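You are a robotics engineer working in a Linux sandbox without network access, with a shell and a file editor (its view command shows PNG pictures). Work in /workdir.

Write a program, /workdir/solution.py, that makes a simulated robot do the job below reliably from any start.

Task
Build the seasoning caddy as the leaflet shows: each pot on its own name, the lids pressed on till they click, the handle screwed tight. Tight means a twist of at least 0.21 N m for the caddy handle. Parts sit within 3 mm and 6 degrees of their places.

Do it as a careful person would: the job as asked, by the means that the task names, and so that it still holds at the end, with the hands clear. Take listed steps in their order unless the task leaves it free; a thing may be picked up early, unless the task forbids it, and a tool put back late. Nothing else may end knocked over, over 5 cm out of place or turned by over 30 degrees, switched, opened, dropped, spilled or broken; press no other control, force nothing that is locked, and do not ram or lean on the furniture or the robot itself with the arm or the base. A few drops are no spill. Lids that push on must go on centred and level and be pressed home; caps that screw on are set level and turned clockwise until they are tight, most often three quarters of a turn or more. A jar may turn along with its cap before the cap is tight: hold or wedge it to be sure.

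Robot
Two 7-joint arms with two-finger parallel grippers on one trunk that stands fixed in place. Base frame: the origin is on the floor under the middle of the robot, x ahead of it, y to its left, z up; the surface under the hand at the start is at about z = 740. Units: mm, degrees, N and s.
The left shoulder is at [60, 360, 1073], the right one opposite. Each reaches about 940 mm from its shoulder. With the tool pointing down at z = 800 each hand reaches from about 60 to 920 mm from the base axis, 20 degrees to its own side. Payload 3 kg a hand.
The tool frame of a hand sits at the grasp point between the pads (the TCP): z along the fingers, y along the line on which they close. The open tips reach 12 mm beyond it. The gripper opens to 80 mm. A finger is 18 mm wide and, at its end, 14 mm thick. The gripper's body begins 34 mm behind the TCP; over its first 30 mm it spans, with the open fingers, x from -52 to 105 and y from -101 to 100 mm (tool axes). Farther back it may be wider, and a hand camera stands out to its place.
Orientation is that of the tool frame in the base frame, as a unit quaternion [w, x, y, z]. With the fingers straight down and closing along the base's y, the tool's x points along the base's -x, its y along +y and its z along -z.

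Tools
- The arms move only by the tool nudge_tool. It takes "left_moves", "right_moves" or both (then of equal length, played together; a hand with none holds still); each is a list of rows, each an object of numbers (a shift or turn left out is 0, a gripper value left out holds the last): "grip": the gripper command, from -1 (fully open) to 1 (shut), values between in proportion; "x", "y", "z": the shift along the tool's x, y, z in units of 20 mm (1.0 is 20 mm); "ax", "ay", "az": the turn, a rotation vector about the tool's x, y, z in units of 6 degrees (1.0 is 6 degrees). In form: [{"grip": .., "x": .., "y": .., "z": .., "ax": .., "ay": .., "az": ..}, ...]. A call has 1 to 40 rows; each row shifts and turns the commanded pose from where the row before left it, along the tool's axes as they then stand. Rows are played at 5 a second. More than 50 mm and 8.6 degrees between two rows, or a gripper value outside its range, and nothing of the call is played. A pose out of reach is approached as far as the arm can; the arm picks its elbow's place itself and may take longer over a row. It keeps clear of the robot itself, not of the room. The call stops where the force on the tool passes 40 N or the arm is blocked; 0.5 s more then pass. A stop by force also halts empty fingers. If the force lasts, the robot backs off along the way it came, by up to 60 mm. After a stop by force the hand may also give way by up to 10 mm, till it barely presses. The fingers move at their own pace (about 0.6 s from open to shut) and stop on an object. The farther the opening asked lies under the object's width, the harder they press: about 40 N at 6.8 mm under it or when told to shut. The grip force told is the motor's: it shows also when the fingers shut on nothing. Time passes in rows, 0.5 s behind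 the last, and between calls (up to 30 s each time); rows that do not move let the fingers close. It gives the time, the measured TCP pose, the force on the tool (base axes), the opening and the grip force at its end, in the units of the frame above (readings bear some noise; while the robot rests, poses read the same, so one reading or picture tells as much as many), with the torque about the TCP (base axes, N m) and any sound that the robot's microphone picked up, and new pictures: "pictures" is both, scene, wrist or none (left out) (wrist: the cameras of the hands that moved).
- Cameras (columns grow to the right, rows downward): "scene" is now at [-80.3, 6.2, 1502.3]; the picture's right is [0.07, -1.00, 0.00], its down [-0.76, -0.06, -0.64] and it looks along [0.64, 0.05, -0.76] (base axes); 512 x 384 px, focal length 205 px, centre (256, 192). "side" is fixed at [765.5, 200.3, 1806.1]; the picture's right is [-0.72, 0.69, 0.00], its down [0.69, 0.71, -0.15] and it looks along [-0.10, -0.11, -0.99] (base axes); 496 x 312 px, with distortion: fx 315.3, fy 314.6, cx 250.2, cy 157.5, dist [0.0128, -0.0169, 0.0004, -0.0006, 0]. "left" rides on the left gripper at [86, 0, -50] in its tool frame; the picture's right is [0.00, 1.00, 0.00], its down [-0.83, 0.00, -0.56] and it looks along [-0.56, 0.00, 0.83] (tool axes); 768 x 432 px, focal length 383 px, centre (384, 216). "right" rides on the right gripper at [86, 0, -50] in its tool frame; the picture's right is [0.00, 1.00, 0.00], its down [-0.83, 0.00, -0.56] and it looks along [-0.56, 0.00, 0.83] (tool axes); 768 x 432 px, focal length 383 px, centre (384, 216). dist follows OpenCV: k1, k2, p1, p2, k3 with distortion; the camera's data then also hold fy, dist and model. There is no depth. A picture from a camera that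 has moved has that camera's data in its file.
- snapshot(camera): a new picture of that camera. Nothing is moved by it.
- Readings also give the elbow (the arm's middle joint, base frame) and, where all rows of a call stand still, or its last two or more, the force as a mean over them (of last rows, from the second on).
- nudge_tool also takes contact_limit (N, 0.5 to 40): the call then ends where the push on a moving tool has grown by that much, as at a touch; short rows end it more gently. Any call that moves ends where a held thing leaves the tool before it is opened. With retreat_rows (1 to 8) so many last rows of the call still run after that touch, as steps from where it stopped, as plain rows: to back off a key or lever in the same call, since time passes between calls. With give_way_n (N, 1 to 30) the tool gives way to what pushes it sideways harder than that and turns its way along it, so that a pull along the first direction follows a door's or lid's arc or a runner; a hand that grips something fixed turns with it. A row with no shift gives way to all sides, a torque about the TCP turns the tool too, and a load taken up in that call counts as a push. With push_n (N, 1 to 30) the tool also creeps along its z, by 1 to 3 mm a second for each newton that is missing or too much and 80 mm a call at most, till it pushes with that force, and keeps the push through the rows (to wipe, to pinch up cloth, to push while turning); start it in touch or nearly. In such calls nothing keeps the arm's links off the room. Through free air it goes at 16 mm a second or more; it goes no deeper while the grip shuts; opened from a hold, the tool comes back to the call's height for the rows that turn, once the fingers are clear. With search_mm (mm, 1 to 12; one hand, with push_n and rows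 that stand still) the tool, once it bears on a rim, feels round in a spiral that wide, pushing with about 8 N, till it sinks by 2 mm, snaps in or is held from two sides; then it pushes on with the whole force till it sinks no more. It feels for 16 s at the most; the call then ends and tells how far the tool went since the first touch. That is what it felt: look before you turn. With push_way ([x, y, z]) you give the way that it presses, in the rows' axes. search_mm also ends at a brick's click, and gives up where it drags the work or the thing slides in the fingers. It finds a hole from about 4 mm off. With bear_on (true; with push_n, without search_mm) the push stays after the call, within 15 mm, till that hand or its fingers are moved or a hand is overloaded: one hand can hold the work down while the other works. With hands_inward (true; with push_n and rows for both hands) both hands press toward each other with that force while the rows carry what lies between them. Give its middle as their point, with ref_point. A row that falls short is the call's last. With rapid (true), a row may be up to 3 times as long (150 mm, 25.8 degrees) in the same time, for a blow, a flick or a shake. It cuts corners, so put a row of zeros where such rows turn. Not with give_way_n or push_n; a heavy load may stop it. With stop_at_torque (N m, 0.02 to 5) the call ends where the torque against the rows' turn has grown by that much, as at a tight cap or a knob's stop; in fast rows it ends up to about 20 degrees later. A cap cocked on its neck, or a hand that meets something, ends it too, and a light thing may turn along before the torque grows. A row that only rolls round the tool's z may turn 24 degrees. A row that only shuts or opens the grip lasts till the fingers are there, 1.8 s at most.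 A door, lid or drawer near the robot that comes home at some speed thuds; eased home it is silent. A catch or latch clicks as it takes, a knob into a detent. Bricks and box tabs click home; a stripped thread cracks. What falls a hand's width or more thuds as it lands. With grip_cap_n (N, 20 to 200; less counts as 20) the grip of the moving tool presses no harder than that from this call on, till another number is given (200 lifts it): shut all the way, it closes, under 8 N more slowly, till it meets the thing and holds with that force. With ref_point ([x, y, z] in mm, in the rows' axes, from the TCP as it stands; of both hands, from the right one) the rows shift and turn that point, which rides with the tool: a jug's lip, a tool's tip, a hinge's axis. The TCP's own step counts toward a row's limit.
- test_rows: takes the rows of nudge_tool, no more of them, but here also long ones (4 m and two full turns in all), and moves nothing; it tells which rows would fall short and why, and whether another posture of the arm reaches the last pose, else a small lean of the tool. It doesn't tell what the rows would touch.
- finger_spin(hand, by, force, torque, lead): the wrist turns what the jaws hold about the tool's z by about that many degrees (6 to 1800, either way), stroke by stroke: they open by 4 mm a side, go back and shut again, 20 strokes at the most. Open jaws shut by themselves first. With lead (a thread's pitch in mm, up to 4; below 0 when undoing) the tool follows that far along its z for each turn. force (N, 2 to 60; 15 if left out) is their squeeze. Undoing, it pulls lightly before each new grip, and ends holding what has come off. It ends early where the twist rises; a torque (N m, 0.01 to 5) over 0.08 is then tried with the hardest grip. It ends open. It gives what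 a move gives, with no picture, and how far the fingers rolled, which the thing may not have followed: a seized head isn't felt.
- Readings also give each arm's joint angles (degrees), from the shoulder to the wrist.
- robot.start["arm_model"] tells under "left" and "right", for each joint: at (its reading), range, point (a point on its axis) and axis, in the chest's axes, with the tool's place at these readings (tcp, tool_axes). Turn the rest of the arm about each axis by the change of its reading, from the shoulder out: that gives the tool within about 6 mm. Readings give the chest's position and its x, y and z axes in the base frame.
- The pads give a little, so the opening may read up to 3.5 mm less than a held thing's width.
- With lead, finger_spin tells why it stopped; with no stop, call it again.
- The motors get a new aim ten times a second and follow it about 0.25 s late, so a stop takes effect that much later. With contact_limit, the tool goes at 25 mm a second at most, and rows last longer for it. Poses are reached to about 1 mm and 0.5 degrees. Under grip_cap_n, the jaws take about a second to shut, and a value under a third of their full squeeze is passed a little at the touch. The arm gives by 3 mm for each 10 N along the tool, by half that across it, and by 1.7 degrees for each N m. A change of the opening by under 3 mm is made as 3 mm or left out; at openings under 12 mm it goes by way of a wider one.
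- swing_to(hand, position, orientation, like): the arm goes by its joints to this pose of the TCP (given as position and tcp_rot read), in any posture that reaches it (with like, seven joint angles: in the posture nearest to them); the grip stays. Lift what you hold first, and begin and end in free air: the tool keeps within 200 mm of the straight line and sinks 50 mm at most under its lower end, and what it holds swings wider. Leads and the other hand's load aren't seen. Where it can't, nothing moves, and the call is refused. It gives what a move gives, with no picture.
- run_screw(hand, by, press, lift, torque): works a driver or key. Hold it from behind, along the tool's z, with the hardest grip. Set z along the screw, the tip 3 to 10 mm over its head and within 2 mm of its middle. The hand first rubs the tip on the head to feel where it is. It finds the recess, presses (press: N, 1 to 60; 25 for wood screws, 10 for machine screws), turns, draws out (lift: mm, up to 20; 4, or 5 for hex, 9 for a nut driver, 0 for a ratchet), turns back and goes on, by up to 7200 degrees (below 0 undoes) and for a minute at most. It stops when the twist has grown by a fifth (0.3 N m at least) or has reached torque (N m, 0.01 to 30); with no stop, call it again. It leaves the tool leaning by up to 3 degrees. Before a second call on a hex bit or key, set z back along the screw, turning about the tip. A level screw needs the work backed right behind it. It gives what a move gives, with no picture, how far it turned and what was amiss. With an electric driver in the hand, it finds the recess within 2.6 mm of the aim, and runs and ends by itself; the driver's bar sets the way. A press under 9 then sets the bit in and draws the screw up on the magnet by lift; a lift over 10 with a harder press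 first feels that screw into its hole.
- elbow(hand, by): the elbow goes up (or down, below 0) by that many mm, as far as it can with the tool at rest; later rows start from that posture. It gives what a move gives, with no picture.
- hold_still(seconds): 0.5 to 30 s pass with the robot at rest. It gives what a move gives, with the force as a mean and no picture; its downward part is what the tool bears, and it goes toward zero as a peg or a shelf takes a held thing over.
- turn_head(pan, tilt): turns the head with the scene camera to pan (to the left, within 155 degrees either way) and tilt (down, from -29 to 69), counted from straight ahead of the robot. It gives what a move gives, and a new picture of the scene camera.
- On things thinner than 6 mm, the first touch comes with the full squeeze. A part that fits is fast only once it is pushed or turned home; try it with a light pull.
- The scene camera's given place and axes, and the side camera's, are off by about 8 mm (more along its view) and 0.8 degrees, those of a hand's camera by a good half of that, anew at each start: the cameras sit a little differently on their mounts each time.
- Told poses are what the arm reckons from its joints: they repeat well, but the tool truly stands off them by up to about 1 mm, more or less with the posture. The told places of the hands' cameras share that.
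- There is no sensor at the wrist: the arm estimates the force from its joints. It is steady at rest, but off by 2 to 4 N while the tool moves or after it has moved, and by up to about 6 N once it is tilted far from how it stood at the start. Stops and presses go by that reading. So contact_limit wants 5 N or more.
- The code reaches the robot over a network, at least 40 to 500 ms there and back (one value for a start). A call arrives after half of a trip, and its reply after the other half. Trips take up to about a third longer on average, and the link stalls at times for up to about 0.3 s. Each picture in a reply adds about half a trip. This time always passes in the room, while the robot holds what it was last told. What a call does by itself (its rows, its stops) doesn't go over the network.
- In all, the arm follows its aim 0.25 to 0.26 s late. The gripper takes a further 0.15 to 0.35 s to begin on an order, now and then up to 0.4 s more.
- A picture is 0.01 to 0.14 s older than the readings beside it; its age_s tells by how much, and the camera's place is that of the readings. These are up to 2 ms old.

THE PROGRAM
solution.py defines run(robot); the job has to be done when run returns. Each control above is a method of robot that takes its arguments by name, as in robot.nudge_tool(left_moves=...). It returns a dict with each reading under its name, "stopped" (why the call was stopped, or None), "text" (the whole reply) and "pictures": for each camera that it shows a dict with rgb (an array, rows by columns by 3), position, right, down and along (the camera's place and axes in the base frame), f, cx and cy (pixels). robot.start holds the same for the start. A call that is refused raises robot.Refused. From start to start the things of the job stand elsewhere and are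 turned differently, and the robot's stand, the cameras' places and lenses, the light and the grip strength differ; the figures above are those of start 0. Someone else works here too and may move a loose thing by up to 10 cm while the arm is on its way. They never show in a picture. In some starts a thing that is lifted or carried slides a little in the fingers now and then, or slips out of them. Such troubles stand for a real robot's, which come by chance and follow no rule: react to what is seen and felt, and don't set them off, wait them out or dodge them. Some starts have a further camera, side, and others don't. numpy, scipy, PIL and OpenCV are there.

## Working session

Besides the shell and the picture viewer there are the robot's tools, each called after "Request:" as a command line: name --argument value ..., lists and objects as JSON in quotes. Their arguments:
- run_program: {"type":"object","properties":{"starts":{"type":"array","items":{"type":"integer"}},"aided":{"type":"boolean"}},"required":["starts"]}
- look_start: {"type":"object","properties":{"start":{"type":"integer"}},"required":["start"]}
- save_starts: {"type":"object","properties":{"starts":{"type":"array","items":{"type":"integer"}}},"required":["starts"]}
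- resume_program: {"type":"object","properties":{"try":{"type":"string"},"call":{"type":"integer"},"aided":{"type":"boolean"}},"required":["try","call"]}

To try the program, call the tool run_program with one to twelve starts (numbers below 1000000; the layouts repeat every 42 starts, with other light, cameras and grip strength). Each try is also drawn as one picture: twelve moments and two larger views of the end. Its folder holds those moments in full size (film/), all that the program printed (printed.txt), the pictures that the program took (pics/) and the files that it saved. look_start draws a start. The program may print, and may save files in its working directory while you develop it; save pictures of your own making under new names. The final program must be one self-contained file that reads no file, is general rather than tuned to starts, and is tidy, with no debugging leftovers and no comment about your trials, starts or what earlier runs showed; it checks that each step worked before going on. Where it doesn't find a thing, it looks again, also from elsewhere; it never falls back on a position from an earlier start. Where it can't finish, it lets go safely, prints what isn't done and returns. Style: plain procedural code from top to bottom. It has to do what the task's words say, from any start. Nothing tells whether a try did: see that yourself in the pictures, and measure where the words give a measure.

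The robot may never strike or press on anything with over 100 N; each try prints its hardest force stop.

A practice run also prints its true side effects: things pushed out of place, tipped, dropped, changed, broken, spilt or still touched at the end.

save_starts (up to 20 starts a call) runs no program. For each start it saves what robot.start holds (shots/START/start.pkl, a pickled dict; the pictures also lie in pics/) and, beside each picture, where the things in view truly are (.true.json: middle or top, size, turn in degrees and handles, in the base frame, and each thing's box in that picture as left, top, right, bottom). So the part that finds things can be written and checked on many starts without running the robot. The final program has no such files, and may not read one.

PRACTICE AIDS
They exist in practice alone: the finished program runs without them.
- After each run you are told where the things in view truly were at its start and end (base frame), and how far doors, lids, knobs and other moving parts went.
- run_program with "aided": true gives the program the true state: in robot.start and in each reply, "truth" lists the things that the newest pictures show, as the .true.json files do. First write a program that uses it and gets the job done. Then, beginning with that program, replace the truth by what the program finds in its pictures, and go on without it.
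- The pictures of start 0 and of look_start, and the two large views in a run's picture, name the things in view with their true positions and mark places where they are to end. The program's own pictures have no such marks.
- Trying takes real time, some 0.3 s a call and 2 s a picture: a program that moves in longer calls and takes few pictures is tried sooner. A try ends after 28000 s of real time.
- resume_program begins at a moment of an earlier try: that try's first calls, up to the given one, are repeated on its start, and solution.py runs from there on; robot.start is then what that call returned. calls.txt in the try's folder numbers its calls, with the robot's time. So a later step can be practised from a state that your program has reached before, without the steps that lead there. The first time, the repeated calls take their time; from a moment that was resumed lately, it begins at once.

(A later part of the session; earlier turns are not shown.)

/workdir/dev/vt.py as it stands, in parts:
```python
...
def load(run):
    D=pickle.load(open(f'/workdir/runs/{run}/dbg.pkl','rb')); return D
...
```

```bash
cd /workdir
grep -n "ELBOW\|blocked" runs/031_start75/trace.txt | cut -c1-260 | head -20; echo; grep -n -B12 -A14 "blocked" runs/031_start75/trace.txt | cut -c1-230 | head -60; python3 -c "
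import pickle
for r in ('75','44'):
    D=pickle.load(open(f'/workdir/runs/031_start{r}/dbg.pkl','rb')); print({k:v[:2,3].round().tolist() for k,v in D['views'][-1]['things'].items() if 'wall' in k or 'leaf' in k})"
```

```text
16:    64    ELBOW 148 swing_to [-30.0, -352.1, 1387.0] [399.8, -400.0, 1074.8] [-5.7, -30.8, -0.5, 146.6, -1.2, 74.0, -5.5]
281:   407    ELBOW 148 nudge_tool [-30.0, -352.1, 1387.0] [399.9, -399.9, 1074.8] [-5.6, -30.7, -0.5, 146.6, -1.2, 74.0, -5.4]
330:   482   ELBOW 116 nudge_tool [96.0, -383.9, 1397.1] [404.5, -62.8, 1076.3] [71.1, -14.6, -30.2, 130.7, -2.4, 68.0, 43.1]
331:   483   ELBOW 116 nudge_tool [96.0, -383.9, 1397.1] [404.7, -65.2, 1075.4] [70.9, -14.7, -30.4, 130.9, -2.3, 68.1, 42.8]
332:   493   ELBOW 27 nudge_tool [-3.9, -473.0, 1373.0] [432.3, -338.4, 1071.8] [40.1, -34.3, -33.2, 145.6, -18.7, 69.4, 20.0]
333:   493     . r 8   [ 432.3 -338.4 1071.8] F [-0.5, -0.4, 0.6] M 0.0 gap 80.0 0.0 stopped in row 8 (right hand): the arm was blocked (forearm on something outside); the commanded pose is now t {'the right forearm leant on something, up to 42 N': ''}
335:   496   ELBOW 27 nudge_tool [-3.9, -473.0, 1373.0] [432.2, -338.3, 1071.9] [40.1, -34.4, -33.2, 145.6, -18.7, 69.3, 20.0]
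336:   498    ELBOW 149 swing_to [-29.0, -350.9, 1387.1] [400.4, -400.3, 1075.0] [-5.9, -30.5, -0.2, 146.4, -1.4, 74.2, -5.5]
353:   539   ELBOW 149 nudge_tool [-29.0, -351.0, 1386.8] [400.1, -399.8, 1074.9] [-5.7, -30.6, -0.2, 146.4, -1.4, 74.3, -5.4]
357:   552   ELBOW 140 nudge_tool [185.9, -359.9, 1374.1] [654.3, -320.4, 1074.7] [-8.1, 8.2, 12.4, 107.7, -1.8, 64.2, 5.3]
372:   577   ELBOW 120 nudge_tool [203.0, -380.0, 1365.8] [674.7, -380.2, 1074.8] [-17.4, 12.0, 16.7, 103.0, -3.7, 65.7, 0.6]
374:   584    ELBOW 149 swing_to [-29.9, -351.0, 1387.1] [400.2, -400.0, 1075.4] [-6.0, -30.7, -0.1, 146.4, -1.1, 74.2, -5.7]
391:   626   ELBOW 149 nudge_tool [-29.8, -351.0, 1387.1] [400.1, -399.9, 1075.3] [-6.1, -30.7, -0.1, 146.4, -1.1, 74.2, -5.7]
395:   637   ELBOW 139 nudge_tool [152.9, -360.9, 1386.1] [619.1, -355.0, 1074.1] [-9.8, 1.9, 10.4, 115.8, -0.2, 62.4, 0.6]
410:   662   ELBOW 132 nudge_tool [187.0, -367.8, 1373.9] [654.6, -319.0, 1075.1] [-18.4, 8.8, 23.5, 107.6, -3.6, 64.3, 6.2]
412:   669    ELBOW 149 swing_to [-30.9, -350.9, 1387.0] [399.8, -399.9, 1074.9] [-5.9, -30.8, -0.2, 146.7, -1.2, 74.0, -5.6]
429:   710   ELBOW 149 nudge_tool [-31.0, -351.1, 1386.9] [400.1, -399.7, 1075.0] [-6.0, -30.8, -0.1, 146.6, -1.2, 73.9, -5.6]
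433:   722   ELBOW 127 nudge_tool [203.1, -372.9, 1366.1] [674.1, -379.9, 1074.0] [-10.4, 11.5, 9.2, 103.3, -1.7, 65.3, -0.9]
448:   747   ELBOW 138 nudge_tool [152.0, -362.0, 1385.8] [619.2, -356.0, 1073.6] [-16.4, 1.9, 16.9, 115.9, -0.4, 62.1, 0.8]
450:   756    ELBOW 148 swing_to [-29.2, -351.9, 1387.1] [400.0, -399.6, 1074.7] [-5.7, -30.5, -0.4, 146.4, -1.1, 74.3, -5.5]

321-   466   < tick_off lid 3 = True
322-   466  < fit_part = True
323-   466  > fit_part lid 4
324-   466   < tick_off lid 4 = False
325-   466   > pass_on lid 4 ()
326-   466   < pass_on = False
327-   466  < fit_part = False
328-   466  > survey
329-   476     . r 1 -1.0  [670.3 184.7 907.4] F [0.6, -0.1, 0.1] M -0.24 gap 80.0 0.1  
330-   482   ELBOW 116 nudge_tool [96.0, -383.9, 1397.1] [404.5, -62.8, 1076.3] [71.1, -14.6, -30.2, 130.7, -2.4, 68.0, 43.1]
331-   483   ELBOW 116 nudge_tool [96.0, -383.9, 1397.1] [404.7, -65.2, 1075.4] [70.9, -14.7, -30.4, 130.9, -2.3, 68.1, 42.8]
332-   493   ELBOW 27 nudge_tool [-3.9, -473.0, 1373.0] [432.3, -338.4, 1071.8] [40.1, -34.3, -33.2, 145.6, -18.7, 69.4, 20.0]
333:   493     . r 8   [ 432.3 -338.4 1071.8] F [-0.5, -0.4, 0.6] M 0.0 gap 80.0 0.0 stopped in row 8 (right hand): the arm was blocked (forearm on something outside); the commanded pose is now t {'the right forearm leant on somet
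334-   495     . l 1 -1.0  [ 400.1  399.7 1074.8] F [0.7, 0.1, 0.9] M 0.07 gap 79.6 0.0  
335-   496   ELBOW 27 nudge_tool [-3.9, -473.0, 1373.0] [432.2, -338.3, 1071.9] [40.1, -34.4, -33.2, 145.6, -18.7, 69.3, 20.0]
336-   498    ELBOW 149 swing_to [-29.0, -350.9, 1387.1] [400.4, -400.3, 1075.0] [-5.9, -30.5, -0.2, 146.4, -1.4, 74.2, -5.5]
337-   498      . r 1  {'hand': 'right'} [ 400.4 -400.3 1075. ] F [1.1, 1.2, 0.4] M 0.1 gap 80.0 0.0  
338-   498   < swing right = None
339-   510   measure  plate #48 q0.77 step [-0.5  3.6 -0.   0.   0.   0.3] at [712.  142.7 777.5] tilt 0.0 truth-est [-1.  -0.7 -0.5] tilt 0
340-   510   < find_lid {} = (0.96 <[ 910. -160.  740.] y0.0 t0.0>)
341-   510   measure  lid 4 #48 q0.81 step [ 1.7 -2.1 -0.6 -0.  -0.  -0. ] at [ 911.7 -162.1  753.4] tilt 0.0 truth-est [-0.7  2.1  0.6] tilt 0
342-   510   < find_lying_handle {} = (0.97 <[ 793.9 -198.4  752. ] y-95.0 t87.7>)
343-   510   < find_standing_handle {} = (0.50 <[ 997.5 -417.5  740. ] y0.0 t0.0>)
344-   510   measure  handle #48 q0.60 step [-8.9 -3.3  2.2 -3.1  8.1  0. ] at [ 788.5 -258.1  755. ] tilt 95.8 truth-est [ 0.5  3.1 -1. ] tilt 87
345-   510  < survey = None
346-   510  > fit_part lid 4
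347-   510   < tick_off lid 4 = False
{'left wall': [0.0, 880.0], 'right wall': [0.0, -600.0], 'leaflet': [902.0, 135.0]}
{'left wall': [0.0, 780.0], 'right wall': [0.0, -712.0], 'leaflet': [860.0, 32.0]}
```

```bash
cd /workdir; grep -v "find_\|measure\|inhand" runs/031_start44/trace.txt | awk '$1>=640 && $1<=1010' | cut -c1-250
```

```text
   652     . l 1 -1.0  [ 399.3  400.5 1075.2] F [-1.2, 1.3, 1.1] M 0.1 gap 80.0 0.0  
   654      . r 1  {'hand': 'right'} [ 400.3 -400.2 1075.1] F [1.3, -1.0, -0.2] M -0.03 gap 80.0 0.0  
   654   < swing right = None
   667  < survey = None
   667  > fit_part handle
   667   < tick_off handle = False
   667   > pass_on handle ((135.21 right (103 31 48 False) 66 -11.93 <[ 540. -200.  740.] y0.0 t0.0> 195) (137.32 right (103 31 48 False) 66 -11.93 <[ 380. -180.  740.] y0.0 t0.0> 195) (138.91 right (103 31 48 False) 66 -11.93 <[ 540. -200.  740.] y0
   667    > pick handle (135.21 right (103 31 48 False) 66 -11.93 <[ 540. -200.  740.] y0.0 t0.0> 195)
   677       . r 1 -0.19999999999999996 {'grip_cap_n': 200} [ 400.  -399.9 1075.2] F [2.0, -0.9, 1.6] M 0.1 gap 48.0 0.1  
   679         . l 1  {'hand': 'left'} [ 400.2  400.3 1075.2] F [0.0, 0.9, -0.6] M -0.02 gap 80.0 0.0  
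   679      < swing left = None
   686      ELBOW 16 nudge_tool [-22.9, -596.0, 1283.0] [409.9, -271.5, 1075.2] [56.2, -58.7, -48.9, 158.4, -27.0, 54.2, -188.1]
   686        . r 30   [ 409.9 -271.5 1075.2] F [1.1, -1.5, 0.2] M 0.2 gap 48.0 0.0 stopped in row 30 (right hand): the arm was blocked (forearm on something outside); the commanded pose is now  {'the right forearm leant on something, up to 17 N': ''
   686     < locate right = False
   686    < pick = False
   686   < pass_on = False
   686  < fit_part = False
   686  > survey
   688   ELBOW 17 nudge_tool [-21.8, -595.8, 1283.2] [409.7, -271.4, 1075.6] [56.3, -58.7, -48.9, 158.4, -27.0, 54.2, -188.2]
   688     . r 1 -1.0  [ 409.7 -271.4 1075.6] F [1.5, -1.3, 0.1] M 0.18 gap 80.0 0.1  {'the right forearm leant on something, up to 16 N': ''}
   689   ELBOW 17 nudge_tool [-21.8, -595.8, 1283.2] [409.7, -271.4, 1075.6] [56.3, -58.7, -48.9, 158.4, -27.0, 54.2, -188.2]
   689     . r 1   [ 409.7 -271.4 1075.6] F [1.4, -1.2, -0.1] M 0.18 gap 80.0 0.0  {'the right forearm leant on something, up to 16 N': ''}
   697      . r 1  {'hand': 'right'} [ 410.  -271.8 1075.6] F [0.3, 0.0, 0.7] M -0.02 gap 80.0 0.0  {'the right forearm leant on something, up to 18 N': ''}
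   697   < swing right = None
   699     . r 30   [ 413.4 -251.4 1074.9] F [0.3, -0.5, -0.3] M -0.04 gap 80.0 0.0  {'right hand out of reach, approached as far as the arm can': 'row 4 (row 4: joint 2, 7 at its end (1 is at the shoulder); short by 9.0 mm and 7.0 degrees)'}
   710      . r 1  {'hand': 'right'} [ 413.6 -251.2 1074.9] F [0.9, -2.5, -2.0] M 0.18 gap 80.0 0.0  
   710   < swing right = None
   720      . r 1  {'hand': 'right'} [ 659.2  -49.2 1075. ] F [1.3, -1.5, -1.3] M -0.03 gap 80.0 0.1  
   720   < swing right = None
   728     . l 1 -1.0  [ 400.1  400.  1075.2] F [-1.0, 2.0, -0.5] M 0.09 gap 80.0 0.0  
   731      . r 1  {'hand': 'right'} [ 400.2 -400.  1074.7] F [0.4, -1.7, 1.4] M -0.14 gap 80.0 0.1  
   731   < swing right = None
   744  < survey = None
   744  > fit_part handle
   744   < tick_off handle = False
   744   > pass_on handle ((151.31 right (103 31 48 False) 66 347.97 <[ 540. -200.  740.] y0.0 t0.0> 195) (151.78 right (103 31 48 False) 66 347.97 <[ 300. -100.  740.] y0.0 t0.0> 225) (152.58 right (103 31 48 False) 66 347.97 <[ 300. -100.  740.] y0
   744    > pick handle (151.31 right (103 31 48 False) 66 347.97 <[ 540. -200.  740.] y0.0 t0.0> 195)
   754       . r 1 -0.19999999999999996 {'grip_cap_n': 200} [ 400.2 -399.5 1074.9] F [1.1, -1.0, 2.5] M -0.02 gap 48.0 0.1  
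   757         . l 1  {'hand': 'left'} [ 400.4  400.1 1074.8] F [-1.8, 2.0, -0.1] M 0.16 gap 80.0 0.0  
   757      < swing left = None
   764      ELBOW 16 nudge_tool [-31.8, -596.1, 1279.9] [409.9, -273.0, 1075.4] [54.6, -59.7, -48.6, 160.0, -27.9, 51.8, -184.7]
   764        . r 30   [ 409.9 -273.  1075.4] F [0.8, -0.6, -0.2] M 0.05 gap 48.0 0.1 stopped in row 30 (right hand): the arm was blocked (forearm on something outside); the commanded pose is now  {'the right forearm leant on something, up to 27 N': 
   764     < locate right = False
   764    < pick = False
   764   < pass_on = False
   764  < fit_part = False
   764  > survey
   766   ELBOW 16 nudge_tool [-30.9, -596.1, 1280.2] [409.8, -272.8, 1075.8] [54.6, -59.7, -48.6, 160.0, -27.9, 51.8, -184.7]
   766     . r 1 -1.0  [ 409.8 -272.8 1075.8] F [0.8, -0.3, -0.2] M 0.02 gap 80.0 0.1  {'the right forearm leant on something, up to 18 N': ''}
   767   ELBOW 16 nudge_tool [-30.9, -596.1, 1280.2] [409.8, -272.8, 1075.8] [54.6, -59.7, -48.6, 160.0, -27.9, 51.8, -184.7]
   767     . r 1   [ 409.8 -272.8 1075.8] F [0.7, -0.2, -0.3] M 0.0 gap 80.0 0.1  {'the right forearm leant on something, up to 18 N': ''}
   775      . r 1  {'hand': 'right'} [ 409.7 -273.2 1075.6] F [-0.7, 1.2, 1.7] M 0.03 gap 80.0 0.1  {'the right forearm leant on something, up to 19 N': ''}
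   775   < swing right = None
   777     . r 29   [ 414.  -258.2 1075.2] F [1.6, 1.1, 2.7] M 0.08 gap 80.0 0.0  {'right hand out of reach, approached as far as the arm can': 'row 3 (row 3: joint 7 at its end (1 is at the shoulder); short by 5.0 mm and 5.0 degrees)'}
   787      . r 1  {'hand': 'right'} [ 413.8 -258.1 1075.3] F [1.0, -0.2, 2.1] M 0.16 gap 80.0 0.1  
   787   < swing right = None
   802     . l 1 -1.0  [ 400.  400. 1075.] F [-2.0, 0.9, -0.5] M -0.1 gap 80.0 0.1  
   806      . r 1  {'hand': 'right'} [ 400.2 -400.1 1074.5] F [0.4, -0.2, -0.2] M -0.09 gap 80.0 0.0  
   806   < swing right = None
   819  < survey = None
   819  > fit_part handle
   819   < tick_off handle = False
   819   > pass_on handle ((17.89 left (40 10 30 False) -90 179.97 <[761. 119. 752.] y135.0 t87.7> 180.00) (17.96 left (40 10 30 False) -90 179.97 <[761. 201. 752.] y-135.0 t87.7> 180.00) (19.74 left (40 10 30 False) 90 359.97 <[761. 201. 752.] y-135
   819    > pick handle (17.89 left (40 10 30 False) -90 179.97 <[761. 119. 752.] y135.0 t87.7> 180.00)
   831       . l 1 0.25 {'grip_cap_n': 200} [ 419.7  360.1 1074.1] F [-0.7, -0.2, -0.4] M -0.03 gap 29.6 0.1  
   844         . l 1  {'hand': 'left'} [ 455.3 -226.7  989.8] F [-1.1, 0.1, -0.1] M -0.04 gap 29.6 0.1  
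   844      < swing left = None
   851     < locate left = True
   858       . l 15  {'contact_limit': 7} [ 453.4 -226.6  764.2] F [-0.1, 1.6, 0.2] M 0.06 gap 29.6 0.1  
   861       . l 9  {'contact_limit': 5} [ 453.1 -226.6  754.2] F [-0.5, 0.9, -0.4] M 0.11 gap 29.6 0.1  
   862       . l 1 1.0  [ 452.5 -226.5  754.1] F [-0.4, 1.2, -1.0] M 0.11 gap 9.0 37.8  
   865    < pick = True
   865    > set_down left ((<[761. 119. 752.] y135.0 t87.7> 180.00) (<[761. 201. 752.] y-135.0 t87.7> 180.00) (<[581. 321. 752.] y-135.0 t87.7> 180.00) (<[581. 239. 752.] y135.0 t87.7> 180.00) (<[721. 179. 752.] y135.0 t87.7> 180.00) (<[661. 219. 752
   867       . l 1 -0.25  [ 452.4 -226.9  786.7] F [-0.9, -0.7, 0.7] M -0.26 gap 50.3 0.1  
   869    < set_down = False
   869   < pass_on = False
   869  < fit_part = False
   869  > survey
   871     . l 1 -1.0  [ 452.8 -227.   831.5] F [-1.6, -0.2, -0.1] M 0.01 gap 80.0 0.0  
   888     . r 1 -1.0  [ 399.9 -399.7 1075.1] F [1.9, -0.3, 1.2] M -0.04 gap 80.0 0.1  
   891      . l 1  {'hand': 'left'} [ 400.2  399.7 1075.4] F [-1.3, -0.4, 0.2] M 0.11 gap 80.0 0.1  
   891   < swing left = None
   905  < survey = None
   905  > fit_part handle
   905   < tick_off handle = False
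   905   > pass_on handle ((138.01 right (103 31 48 False) 66 -11.92 <[ 380. -180.  740.] y0.0 t0.0> 195) (140.74 right (103 31 48 False) 66 -11.92 <[ 560. -200.  740.] y0.0 t0.0> 180) (141.83 right (103 31 48 False) 66 -11.92 <[ 380. -180.  740.] y0
   905    > pick handle (138.01 right (103 31 48 False) 66 -11.92 <[ 380. -180.  740.] y0.0 t0.0> 195)
   915       . r 1 -0.19999999999999996 {'grip_cap_n': 200} [ 365.  -334.1 1075.2] F [4.1, -1.9, 0.8] M -0.03 gap 48.0 0.1  
   922      ELBOW 36 nudge_tool [-7.1, -576.9, 1307.0] [424.5, -261.9, 1074.9] [57.1, -52.8, -48.6, 156.0, -21.0, 51.6, -195.0]
   924      ELBOW 54 nudge_tool [156.9, -558.1, 1314.1] [423.5, -263.3, 844.5] [95.3, -35.9, -108.4, 161.3, -56.1, 11.4, -185.0]
   927      ELBOW 16 nudge_tool [67.0, -596.1, 1298.9] [422.6, -261.4, 932.0] [71.7, -47.3, -79.0, 163.3, -47.5, 31.3, -186.6]
   927     < locate right = False
   927    < pick = False
   927   < pass_on = False
   927  < fit_part = False
   927  > survey
   930   ELBOW 16 nudge_tool [67.0, -596.1, 1298.9] [422.5, -261.3, 932.4] [71.7, -47.3, -78.9, 163.3, -47.4, 31.5, -186.6]
   930     . r 1 -1.0  [ 422.5 -261.3  932.4] F [0.9, -0.4, -0.1] M 0.02 gap 80.0 0.1  {'the right forearm leant on something, up to 16 N': ''}
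   932   ELBOW 25 nudge_tool [63.9, -587.1, 1307.9] [422.3, -261.7, 935.9] [70.4, -45.5, -76.5, 163.7, -43.5, 30.6, -189.0]
   932     . r 3   [ 422.3 -261.7  935.9] F [1.7, -0.1, 0.1] M 0.07 gap 80.0 0.1 stopped in row 2 (right hand): the arm was blocked (forearm on something outside); the commanded pose is now t {'the right forearm leant on something, up to 42 N': ''}
   935   ELBOW 25 nudge_tool [40.9, -587.9, 1306.1] [421.8, -260.4, 968.0] [65.7, -48.2, -68.3, 163.1, -37.9, 36.0, -190.5]
   935     . r 3   [ 421.8 -260.4  968. ] F [-0.1, 1.8, -0.6] M -0.04 gap 80.0 0.0 stopped in row 3 (right hand): the arm was blocked (forearm on something outside); the commanded pose is now t {'the right forearm leant on something, up to 28 N': ''}
   936   ELBOW 18 nudge_tool [29.1, -594.1, 1298.9] [421.9, -261.1, 990.5] [64.0, -51.2, -64.4, 162.1, -36.4, 40.5, -190.0]
   945      . r 1  {'hand': 'right'} [ 422.1 -260.2  989.9] F [0.6, 0.6, 1.5] M -0.01 gap 80.0 0.0  
   945   < swing right = None
   948     . r 30   [ 449.3 -268.3 1074.7] F [1.2, -2.0, 2.4] M 0.13 gap 80.0 0.1  {'right hand out of reach, approached as far as the arm can': 'row 4 (row 4: joint 2, 7 at its end (1 is at the shoulder); short by 3.0 mm and 3.0 degrees)'}
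   959      . r 1  {'hand': 'right'} [ 449.  -267.7 1075. ] F [1.4, 0.5, 0.2] M -0.06 gap 80.0 0.1  
   959   < swing right = None
   967     . l 1 -1.0  [ 400.  400. 1075.] F [-1.3, 2.0, -0.3] M 0.05 gap 80.0 0.0  
   970      . r 1  {'hand': 'right'} [ 400.2 -400.  1074.8] F [2.9, 0.2, 1.7] M 0.03 gap 80.0 0.1  
   970   < swing right = None
   984  < survey = None
   984  > fit_part handle
   984   < tick_off handle = False
   984   > pass_on handle ((18.79 left (40 10 30 False) -90 179.95 <[ 341. -201.  752.] y135.0 t87.7> 180.00) (21.27 left (40 10 30 False) -90 179.95 <[761. 119. 752.] y135.0 t87.7> 180.00) (21.34 left (40 10 30 False) -90 179.95 <[761. 201. 752.] y-
   984    > pick handle (18.79 left (40 10 30 False) -90 179.95 <[ 341. -201.  752.] y135.0 t87.7> 180.00)
   999       . l 1 0.25 {'grip_cap_n': 200} [ 399.5  300.  1074.9] F [-2.5, 1.2, 0.2] M 0.01 gap 29.6 0.1  
```

```bash
cd /workdir; ls dev runs; wc -l dev/p*.py; cat dev/build.sh dev/ed.py
```

```text
dev:
build.sh
c1.py
c2.py
cal36.npy
data.py
ed.py
g1.py
g2.py
g3.py
hooks.py
lib0.py
m.png
m1.png
ml.py
mont.py
mp.py
old_p3.txt
old_p4.txt
ov.py
ov2.py
p1_vision.py
p2_find.py
p3_motion.py
p4_steps.py
plan.py
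slides.py
t1.py
t10.py
t11.py
t2.py
t3.py
t4.py
t5.py
t6.py
t7.py
t8.py
t9.py
v0.py
vt.py
x1.py
x2.py
x3.py
x4.py
x5.py
x6.py

runs:
004_start0
005_start36
006_start36
007_start36
008_start36
009_start36
010_start36
011_start36
012_start36
013_start36
014_start15
014_start2
014_start23
014_start25
014_start29
014_start7
014_start8
014_start9
015_start7
016_start7
017_start2
017_start23
017_start36
017_start7
018_start36
019_start36
020_start36
021_start2
021_start23
021_start36
021_start7
022_start13
022_start5
023_start0
023_start15
023_start20
023_start23
023_start29
023_start9
024_start0
025_start0
026_start0
027_start15
028_start0
028_start15
028_start20
028_start9
029_start0
030_start13
030_start5
031_start44
031_start57
031_start62
031_start65
031_start71
031_start75
  344 dev/p1_vision.py
  179 dev/p2_find.py
  335 dev/p3_motion.py
  547 dev/p4_steps.py
   10 dev/plan.py
 1415 total
#!/bin/bash
cd /workdir; cat dev/p[0-9]_*.py > solution.py; [ "$1" = final ] || cat dev/hooks.py >> solution.py
python3 -c "import solution" && wc -l solution.py
import glob
def rep(old,new,count=1):
    hits=[f for f in sorted(glob.glob('/workdir/dev/p[0-9]_*.py'))+['/workdir/dev/hooks.py'] if old in open(f).read()]
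    assert hits,('not found',old[:80])
    s=open(hits[0]).read(); assert count==0 or s.count(old)==count,('count',s.count(old),old[:80])
    open(hits[0],'w').write(s.replace(old,new))
def fn(name,new):
    """replace a whole top-level function"""
    import re
    for f in sorted(glob.glob('/workdir/dev/p[0-9]_*.py')):
        s=open(f).read(); m=re.search(r'^def '+name+r'\(.*?(?=^\n\n\S|\Z)',s,re.S|re.M)
        if m:
            new=new.strip('\n')
            open(f,'w').write(s[:m.start()]+(new+'\n' if new else '')+(s[m.end():] if new else s[m.end():].lstrip('\n'))); return
    raise KeyError(name)
```

```bash
cd /workdir; cat dev/p1_vision.py
```

```text
"""Build the seasoning caddy: well plate, four pots, four lids, handle.

Lengths are in mm and angles in degrees. A pose is a 4x4 matrix; the frame of a
part has its origin in the middle of its underside and z along its axis.
"""
from collections import namedtuple
from itertools import product

import cv2
import numpy as np
from scipy.ndimage import gaussian_filter, map_coordinates
from scipy.optimize import least_squares
from scipy.spatial.transform import Rotation

TABLE = 740.0
SIDE = {"left": 1, "right": -1}
SHOULDER = {"left": np.array([60, 360, 1073]), "right": np.array([60, -360, 1073])}
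OTHER = {"left": "right", "right": "left"}
QUARTERS = [(1, 1), (-1, 1), (-1, -1), (1, -1)]
POTS = ["herb pot", "peanut pot", "chilli pot", "sugar pot"]  # in the order of QUARTERS
LIDS = ["lid 1", "lid 2", "lid 3", "lid 4"]
STEPS = [["plate"], POTS, LIDS, ["handle"]]
PARTS = sum(STEPS, [])
WELL_OFFSET, WELL_RADIUS, PIN_OFFSET = 42.0, 27.75, 73.0

# Where the parts belong, in the frame of the base.
SEATS = {"plate": (0, 0, 36), "handle": (0, 0, 39),
         **{name: (i * WELL_OFFSET, j * WELL_OFFSET, z) for names, z in ((POTS, 7), (LIDS, 70))
            for name, (i, j) in zip(names, QUARTERS)}}

# Log colour ratios (red/green, green/blue), counted from those of the table.
COLOURS = {"table": (0, 0), "grey": (-0.61, -0.12), "green": (-0.95, 0.56),
           "yellow": (-0.37, 0.6), "red": (0.35, 0.07), "wood": (-0.17, 0.28)}
FILLING = dict(zip(POTS, ["green", "yellow", "red", "grey"]))

# Rounded boxes: x, y, bottom, top, half length, half width, corner radius.
SOLIDS = {
    "base": [(0, 0, 0, 6.5, 84, 84, 10), (0, 0, 0, 36, 7.5, 7.5, 7.5), (0, 0, 0, 52, 3, 3, 3)]
    + [(i * PIN_OFFSET, j * PIN_OFFSET, 0, 43, 5.3, 5.3, 5.3) for i, j in QUARTERS],
    "plate": [(0, 0, 0, 3, 84, 84, 10)],
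    "pot": [(0, 0, 0, 70, 27, 27, 27)],
    "lid": [(0, 0, 0, 12, 27, 27, 27), (0, 0, 0, 28, 7.5, 7.5, 7.5)],
    "handle": [(0, 0, 0, 2, 12, 12, 12), (0, 0, 0, 115, 5, 5, 5), (0, 0, 92, 112, 16, 16, 16)],
    "leaflet": [(150, 0, -200, 300, 150, 214, 0)],
    "wall": [(0, 0, 0, 2000, 2000, 100, 0)],
    "palm": [(0, 0, -110, -34, 22, 102, 8), (-37, 0, -110, -58, 15, 35, 4),
             (85, 0, -85, -36, 20, 48, 6), (45, 0, -95, -55, 25, 25, 4),
             (0, 0, -260, -110, 58, 58, 58)],
}

# Where a part can be gripped, how wide it is there, and the opening to come in with. All but
# the first are for a part that lies; a pot with no room at its sides is taken by its two ends.
Grip = namedtuple("Grip", "height width opening endwise", defaults=[False])
GRIPS = {"plate": [Grip(3, 64.5, 80)], "pot": [Grip(58, 54, 78), Grip(35, 70, 80, True)],
         "lid": [Grip(25, 15, 38)], "handle": [Grip(103, 31, 48), Grip(60, 10, 30), Grip(40, 10, 30)]}

# A part in the hand: its pose in the tool frame, its width there, the hand's spin on it.
Held = namedtuple("Held", "name pose width spin")

# A place of the hand on a part, and a planned carry. Spins turn the hand about the part's axis,
# the pitch leans it on the part.
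Place = namedtuple("Place", "cost spin yaw lean")
Way = namedtuple("Way", "cost hand grip pitch pick_spin target drop_spin")

arms = {}  # per hand: commanded pose, camera correction, latest readings, what it holds
things = {}  # pose of each thing that has been found
done = set()  # names of the parts that are in their places
fast = set()  # names of the lids that have clicked, and of the handle once it is tight
missed = []  # tool poses at which a grasp has failed
seen = {}  # the latest survey
link = {}  # the robot, its latest readings and the clicks it has heard


# ---------------------------------------------------------------- geometry

def pose(position=(0, 0, 0), yaw=0.0, pitch=0.0, roll=0.0):
    """Pose turned by yaw about z; a positive pitch tips its z axis back from its x axis."""
    result = np.eye(4)
    result[:3, :3] = Rotation.from_euler("ZYX", [yaw, -pitch, roll], degrees=True).as_matrix()
    result[:3, 3] = position
    return result


def tool_pose(position, yaw=0.0, pitch=0.0, roll=0.0):
    """Fingers down, camera behind them as seen along yaw; pitch leans the fingers ahead."""
    return pose(position, yaw, pitch, roll) @ np.diag([-1.0, 1, -1, 1])


def small_step(values):
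    """Pose made of a shift and a rotation vector."""
    result = np.eye(4)
    result[:3, :3] = Rotation.from_rotvec(values[3:], degrees=True).as_matrix()
    result[:3, 3] = values[:3]
    return result


def step_between(first, second):
    """Shift and rotation vector from one pose to another, along the axes of the first."""
    step = np.linalg.inv(first) @ second
    return np.r_[step[:3, 3], Rotation.from_matrix(step[:3, :3]).as_rotvec(degrees=True)]


def shifted(frame, x=0.0, y=0.0, z=0.0):
    return pose((x, y, z)) @ frame


def transform(frame, points):
    return points @ frame[:3, :3].T + frame[:3, 3]


def unit(vectors):
    return vectors / (np.linalg.norm(vectors, axis=-1, keepdims=True) + 1e-9)


def heading(vector):
    return np.degrees(np.arctan2(vector[1], vector[0]))


def tilt(frame):
    return np.degrees(np.arccos(np.clip(frame[2, 2], -1, 1)))


def lean(tool_frame):
    return 180 - tilt(tool_frame)


def lying(frame):
    return 50 < tilt(frame) < 130


def kind(name):
    return next(key for key in SOLIDS if key in name)


def finger_solids(gap):
    return [(0, side * (gap / 2 + thick / 2), bottom, top, half, thick / 2, 2)
            for side in (1, -1)
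            for bottom, top, half, thick in ((0, 12, 9, 16), (-12, 0, 10, 22), (-34, -12, 11, 28))]


def solid_distance(points, solids):
    """Signed distance from points to the nearest of some rounded boxes."""
    nearest = np.full(points.shape[:-1], np.inf)
    for x, y, bottom, top, length, width, radius in solids:
        dx = abs(points[..., 0] - x) - length + radius
        dy = abs(points[..., 1] - y) - width + radius
        flat = np.hypot(dx.clip(0), dy.clip(0)) + np.maximum(dx, dy).clip(None, 0) - radius
        dz = abs(points[..., 2] - (top + bottom) / 2) - (top - bottom) / 2
        gap = np.hypot(flat.clip(0), dz.clip(0)) + np.maximum(flat, dz).clip(None, 0)
        nearest = np.minimum(nearest, gap)
    return nearest


def distance(points, scene):
    """Signed distance from points to the nearest of some things, given as {name: pose}."""
    nearest = np.full(points.shape[:-1], np.inf)
    for name, frame in scene.items():
        local = transform(np.linalg.inv(frame), points)
        gap = solid_distance(local, SOLIDS[kind(name)])
        if name == "plate":
            from_well = np.linalg.norm(abs(local[..., :2]) - WELL_OFFSET, axis=-1)
            gap = np.maximum(gap, WELL_RADIUS - from_well)
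        nearest = np.minimum(nearest, gap)
    return nearest


def skin(solids):
    """Points on the surface of some rounded boxes."""
    points = []
    for solid in solids:
        x, y, bottom, top, length, width, radius = solid
        spans = (-length, length), (-width, width), (bottom, top)
        axes = [np.linspace(low, high, int((high - low) / 13) + 2) for low, high in spans]
        grid = np.stack(np.meshgrid(*axes), -1).reshape(-1, 3)
        inner = np.array([length, width]) - radius
        core = grid[:, :2].clip(-inner, inner)
        beyond = grid[:, :2] - core
        reach = np.linalg.norm(beyond, axis=1, keepdims=True).clip(None, radius)
        grid[:, :2] = core + unit(beyond) * reach + (x, y)
        points.append(grid[solid_distance(grid, [solid]) > -1])
    return np.vstack(points)


# ---------------------------------------------------------------- pictures

def make_view(hand, picture, tool, gap):
    """A hand camera's picture with its pose, colour classes and edge channels."""
    rgb = picture["rgb"].astype(np.float32)
    soft = cv2.GaussianBlur(rgb, (0, 0), 0.8) + 4
    chroma = np.log(soft[..., :2] / soft[..., 1:])
    reddish = chroma[..., 0] > 0.42
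    table = arms[hand].setdefault("table colour", np.median(chroma[reddish], axis=0))
    likeness = {name: np.exp(-((chroma - table - centre) ** 2).sum(2) / 0.034)
                for name, centre in COLOURS.items()}
    total = sum(likeness.values()) + 0.02
    colours = {name: (value / total).astype(np.float32) for name, value in likeness.items()}
    level = np.median(soft[..., 0][reddish]) if reddish.any() else 128.0
    colours["black"] = colours["grey"] * (4 - 4.5 * soft[..., 0] / level).clip(0, 1)
    steel = rgb[..., 2] - rgb[..., 0] * np.exp(-table.sum())
    wood = rgb[..., 1] - rgb[..., 2] * np.exp(table[1] + 0.3)
    camera = np.eye(4)
    axes = np.column_stack([picture["right"], picture["down"], picture["along"]])
    camera[:3, :3] = Rotation.from_matrix(axes).as_matrix()
    camera[:3, 3] = picture["position"]
    channels = np.array([steel, 2 * wood], np.float32) * 100 / level
    lines = cv2.morphologyEx(channels[0], cv2.MORPH_TOPHAT, np.ones((7, 7)))
    colours["line"] = np.tanh(lines / 20)
    return {"hand": hand, "tool": tool, "gap": gap, "told": camera, "f": picture["f"],
            "centre": np.array([picture["cx"], picture["cy"]]) - 0.5, "colours": colours,
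            "size": np.array(rgb.shape[1::-1]),
            "slopes": np.array([gaussian_filter(channels, (0, 1, 1), order)
                                for order in ((0, 0, 1), (0, 1, 0))])}


def camera_pose(view):
    return view["told"] @ arms[view["hand"]]["correction"]


def project(view, points):
    local = transform(np.linalg.inv(camera_pose(view)), points)
    return view["f"] * local[..., :2] / local[..., 2:].clip(1) + view["centre"]


# ---------------------------------------------------------------- measuring by edges

def ring(radius, z, centre=(0, 0), sense=1, tube=0.0, end=0, channel=0):
    """Edge samples: point, tangent (material on its left), tube radius, end, channel."""
    angles = np.linspace(0, 2 * np.pi, int(np.clip(2.5 * radius, 10, 64)), endpoint=False)
    return [(centre[0] + radius * np.cos(a), centre[1] + radius * np.sin(a), z,
             -sense * np.sin(a), sense * np.cos(a), 0, tube, end, channel) for a in angles]


def square(half, z):
    return [(half * i - t * j, half * j + t * i, z, -j, i, 0, 0, 0, 0)
            for i, j in ((1, 0), (0, 1), (-1, 0), (0, -1)) for t in np.linspace(-62, 62, 32)]


def shaft(radius, bottom, top, channel=0):
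    return [(0, 0, z, 0, 0, sense, radius, 0, channel)
            for sense in (1, -1) for z in np.arange(bottom, top, 2.0)]


def rounded_end(radius, z, tube, end, channel=0):
    return [row for sense in (1, -1)
            for row in ring(radius - tube, z - end * tube, (0, 0), sense, tube, end, channel)]


def holes(radius, z, offset, quarters=QUARTERS):
    return [row for i, j in quarters for row in ring(radius, z, (i * offset, j * offset), -1)]


RIM = ring(25.6, 68.9, tube=1.5) + ring(25.6, 68.9, sense=-1, tube=1.5)
KNOB = shaft(15.8, 94, 111, 1) + rounded_end(15.8, 116, 5, 1, 1)
EDGES = {
    "base": holes(26.2, 7, WELL_OFFSET, QUARTERS[:3]) + square(83.3, 7),
    "plate": holes(WELL_RADIUS, 3, WELL_OFFSET) + holes(3.3, 3, PIN_OFFSET) + square(84, 3),
    "pot": RIM,
    "lid": ring(26.65, 9.4),
    "handle": ring(12, 2) + KNOB + rounded_end(15.8, 91.5, 2, -1, 1),
    "lying handle": shaft(4.2, 22, 84) + KNOB + rounded_end(12, 0, 1.5, -1),
    "lying pot": RIM,
}


def outline(name, frame, view, scene):
    """The part's edges that this view shows: points, outward directions (part frame), channels."""
    edges = np.array(EDGES[("lying " if lying(frame) else "") + kind(name)], float)
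    eye = camera_pose(view)[:3, 3]
    rays = transform(np.linalg.inv(frame), eye) - edges[:, :3]
    outward = unit(np.cross(edges[:, 3:6], rays))
    points = edges[:, :3] + outward * edges[:, 6:7]
    on_hull = ((outward[:, :2] * edges[:, :2]).sum(1) > 0) & (outward[:, 2] * edges[:, 7] > 0)
    pixels = project(view, transform(frame, points))
    keep = ((edges[:, 7] == 0) | on_hull) & ((pixels > 6) & (pixels < view["size"] - 7)).all(1)
    if name in POTS:
        keep &= points @ frame[2, :3] > 0  # of a lying pot's rim, only the upper half is clear
    points, outward, channels = points[keep], outward[keep], edges[keep, 8].astype(int)
    start = transform(frame, points + 1.5 * outward)
    sight = start[:, None] + np.linspace(0.015, 0.9, 90)[:, None] * (eye - start)[:, None]
    blockers = {other: place for other, place in scene.items()
                if other != name and kind(other) not in ("wall", "leaflet")}
    if kind(name) in ("base", "handle"):
        blockers[name] = frame
    in_tool = transform(np.linalg.inv(view["tool"]), sight)
    free = np.minimum(distance(sight, blockers),
                      solid_distance(in_tool, finger_solids(view["gap"]))).min(1) > 0
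    return points[free], outward[free], channels[free]


def edge_strength(slopes, channels, pixels, normals):
    """How steeply the picture falls along the normals at pixels of shape (edges, places, 2)."""
    where = [np.broadcast_to(channels[:, None], pixels.shape[:2]), pixels[..., 1], pixels[..., 0]]
    return -sum(map_coordinates(slope, where, order=1) * normals[:, axis, None]
                for axis, slope in enumerate(slopes))


def match_edges(name, frame, view, scene, window, search):
    """Pair outline points with edges of the picture, after a shift of up to search mm."""
    points, outward, channels = outline(name, frame, view, scene)
    pixels = project(view, transform(frame, points))
    across = project(view, transform(frame, points + outward)) - pixels
    normals = unit(across)
    if search and len(points):
        steps = np.linspace(-search, search, 31) * np.median(np.linalg.norm(across, axis=1))
        shifts = np.stack(np.meshgrid(steps, steps), -1).reshape(-1, 2)
        blurred = gaussian_filter(view["slopes"], (0, 0, 2, 2))
        votes = edge_strength(blurred, channels, pixels[:, None] + shifts, normals)
        pixels = pixels + shifts[np.tanh(votes / 2).sum(0).argmax()]
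    offsets = np.arange(-window, window + 0.1, 0.25)
    probes = pixels[:, None] + offsets[:, None] * normals[:, None]
    strength = edge_strength(view["slopes"], channels, probes, normals).clip(0)
    peak = (strength * np.exp(-(offsets / window) ** 2)).argmax(1)
    hump = strength ** 4 * (abs(offsets - offsets[peak, None]) < 1.6)
    found = pixels + normals * (hump @ offsets / (hump.sum(1) + 1e-9))[:, None]
    return points, found, normals, np.tanh(strength[np.arange(len(peak)), peak] / 3)


def measure(name, guess, views, scene, spread, search=8.0):
    """Fit a part's outline to views. spread: how far its shifts and turns may be off.

    Gives the pose and the share of the visible outline that lies on edges of the pictures.
    """
    pivot = pose((0, 0, 0 if name == "base" else GRIPS[kind(name)][0].height))

    def placed(trial):
        return guess @ pivot @ small_step(trial) @ np.linalg.inv(pivot)

    def misses(trial):
        frame = placed(trial)
        return np.concatenate([((project(view, transform(frame, points)) - found) * normals).sum(1)
                               for view, (points, found, normals, _) in zip(views, matches)])

    def residuals(trial):
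        softened = np.arcsinh(misses(trial) * 8 / window)
        return np.r_[weight * softened * np.sqrt(40 / len(weight)), trial / spread]

    values = np.zeros(6)
    for window, shift in ((8, search), (5, 0), (3, 0), (3, 0)):
        matches = [match_edges(name, placed(values), view, scene, window, shift) for view in views]
        weight = np.concatenate([match[3] for match in matches])
        if len(weight) < 20:
            return guess, 0.0
        values = least_squares(residuals, values, method="lm", max_nfev=150).x
    return placed(values), np.mean((abs(misses(values)) < 1.5) & (weight > 0.4))
```

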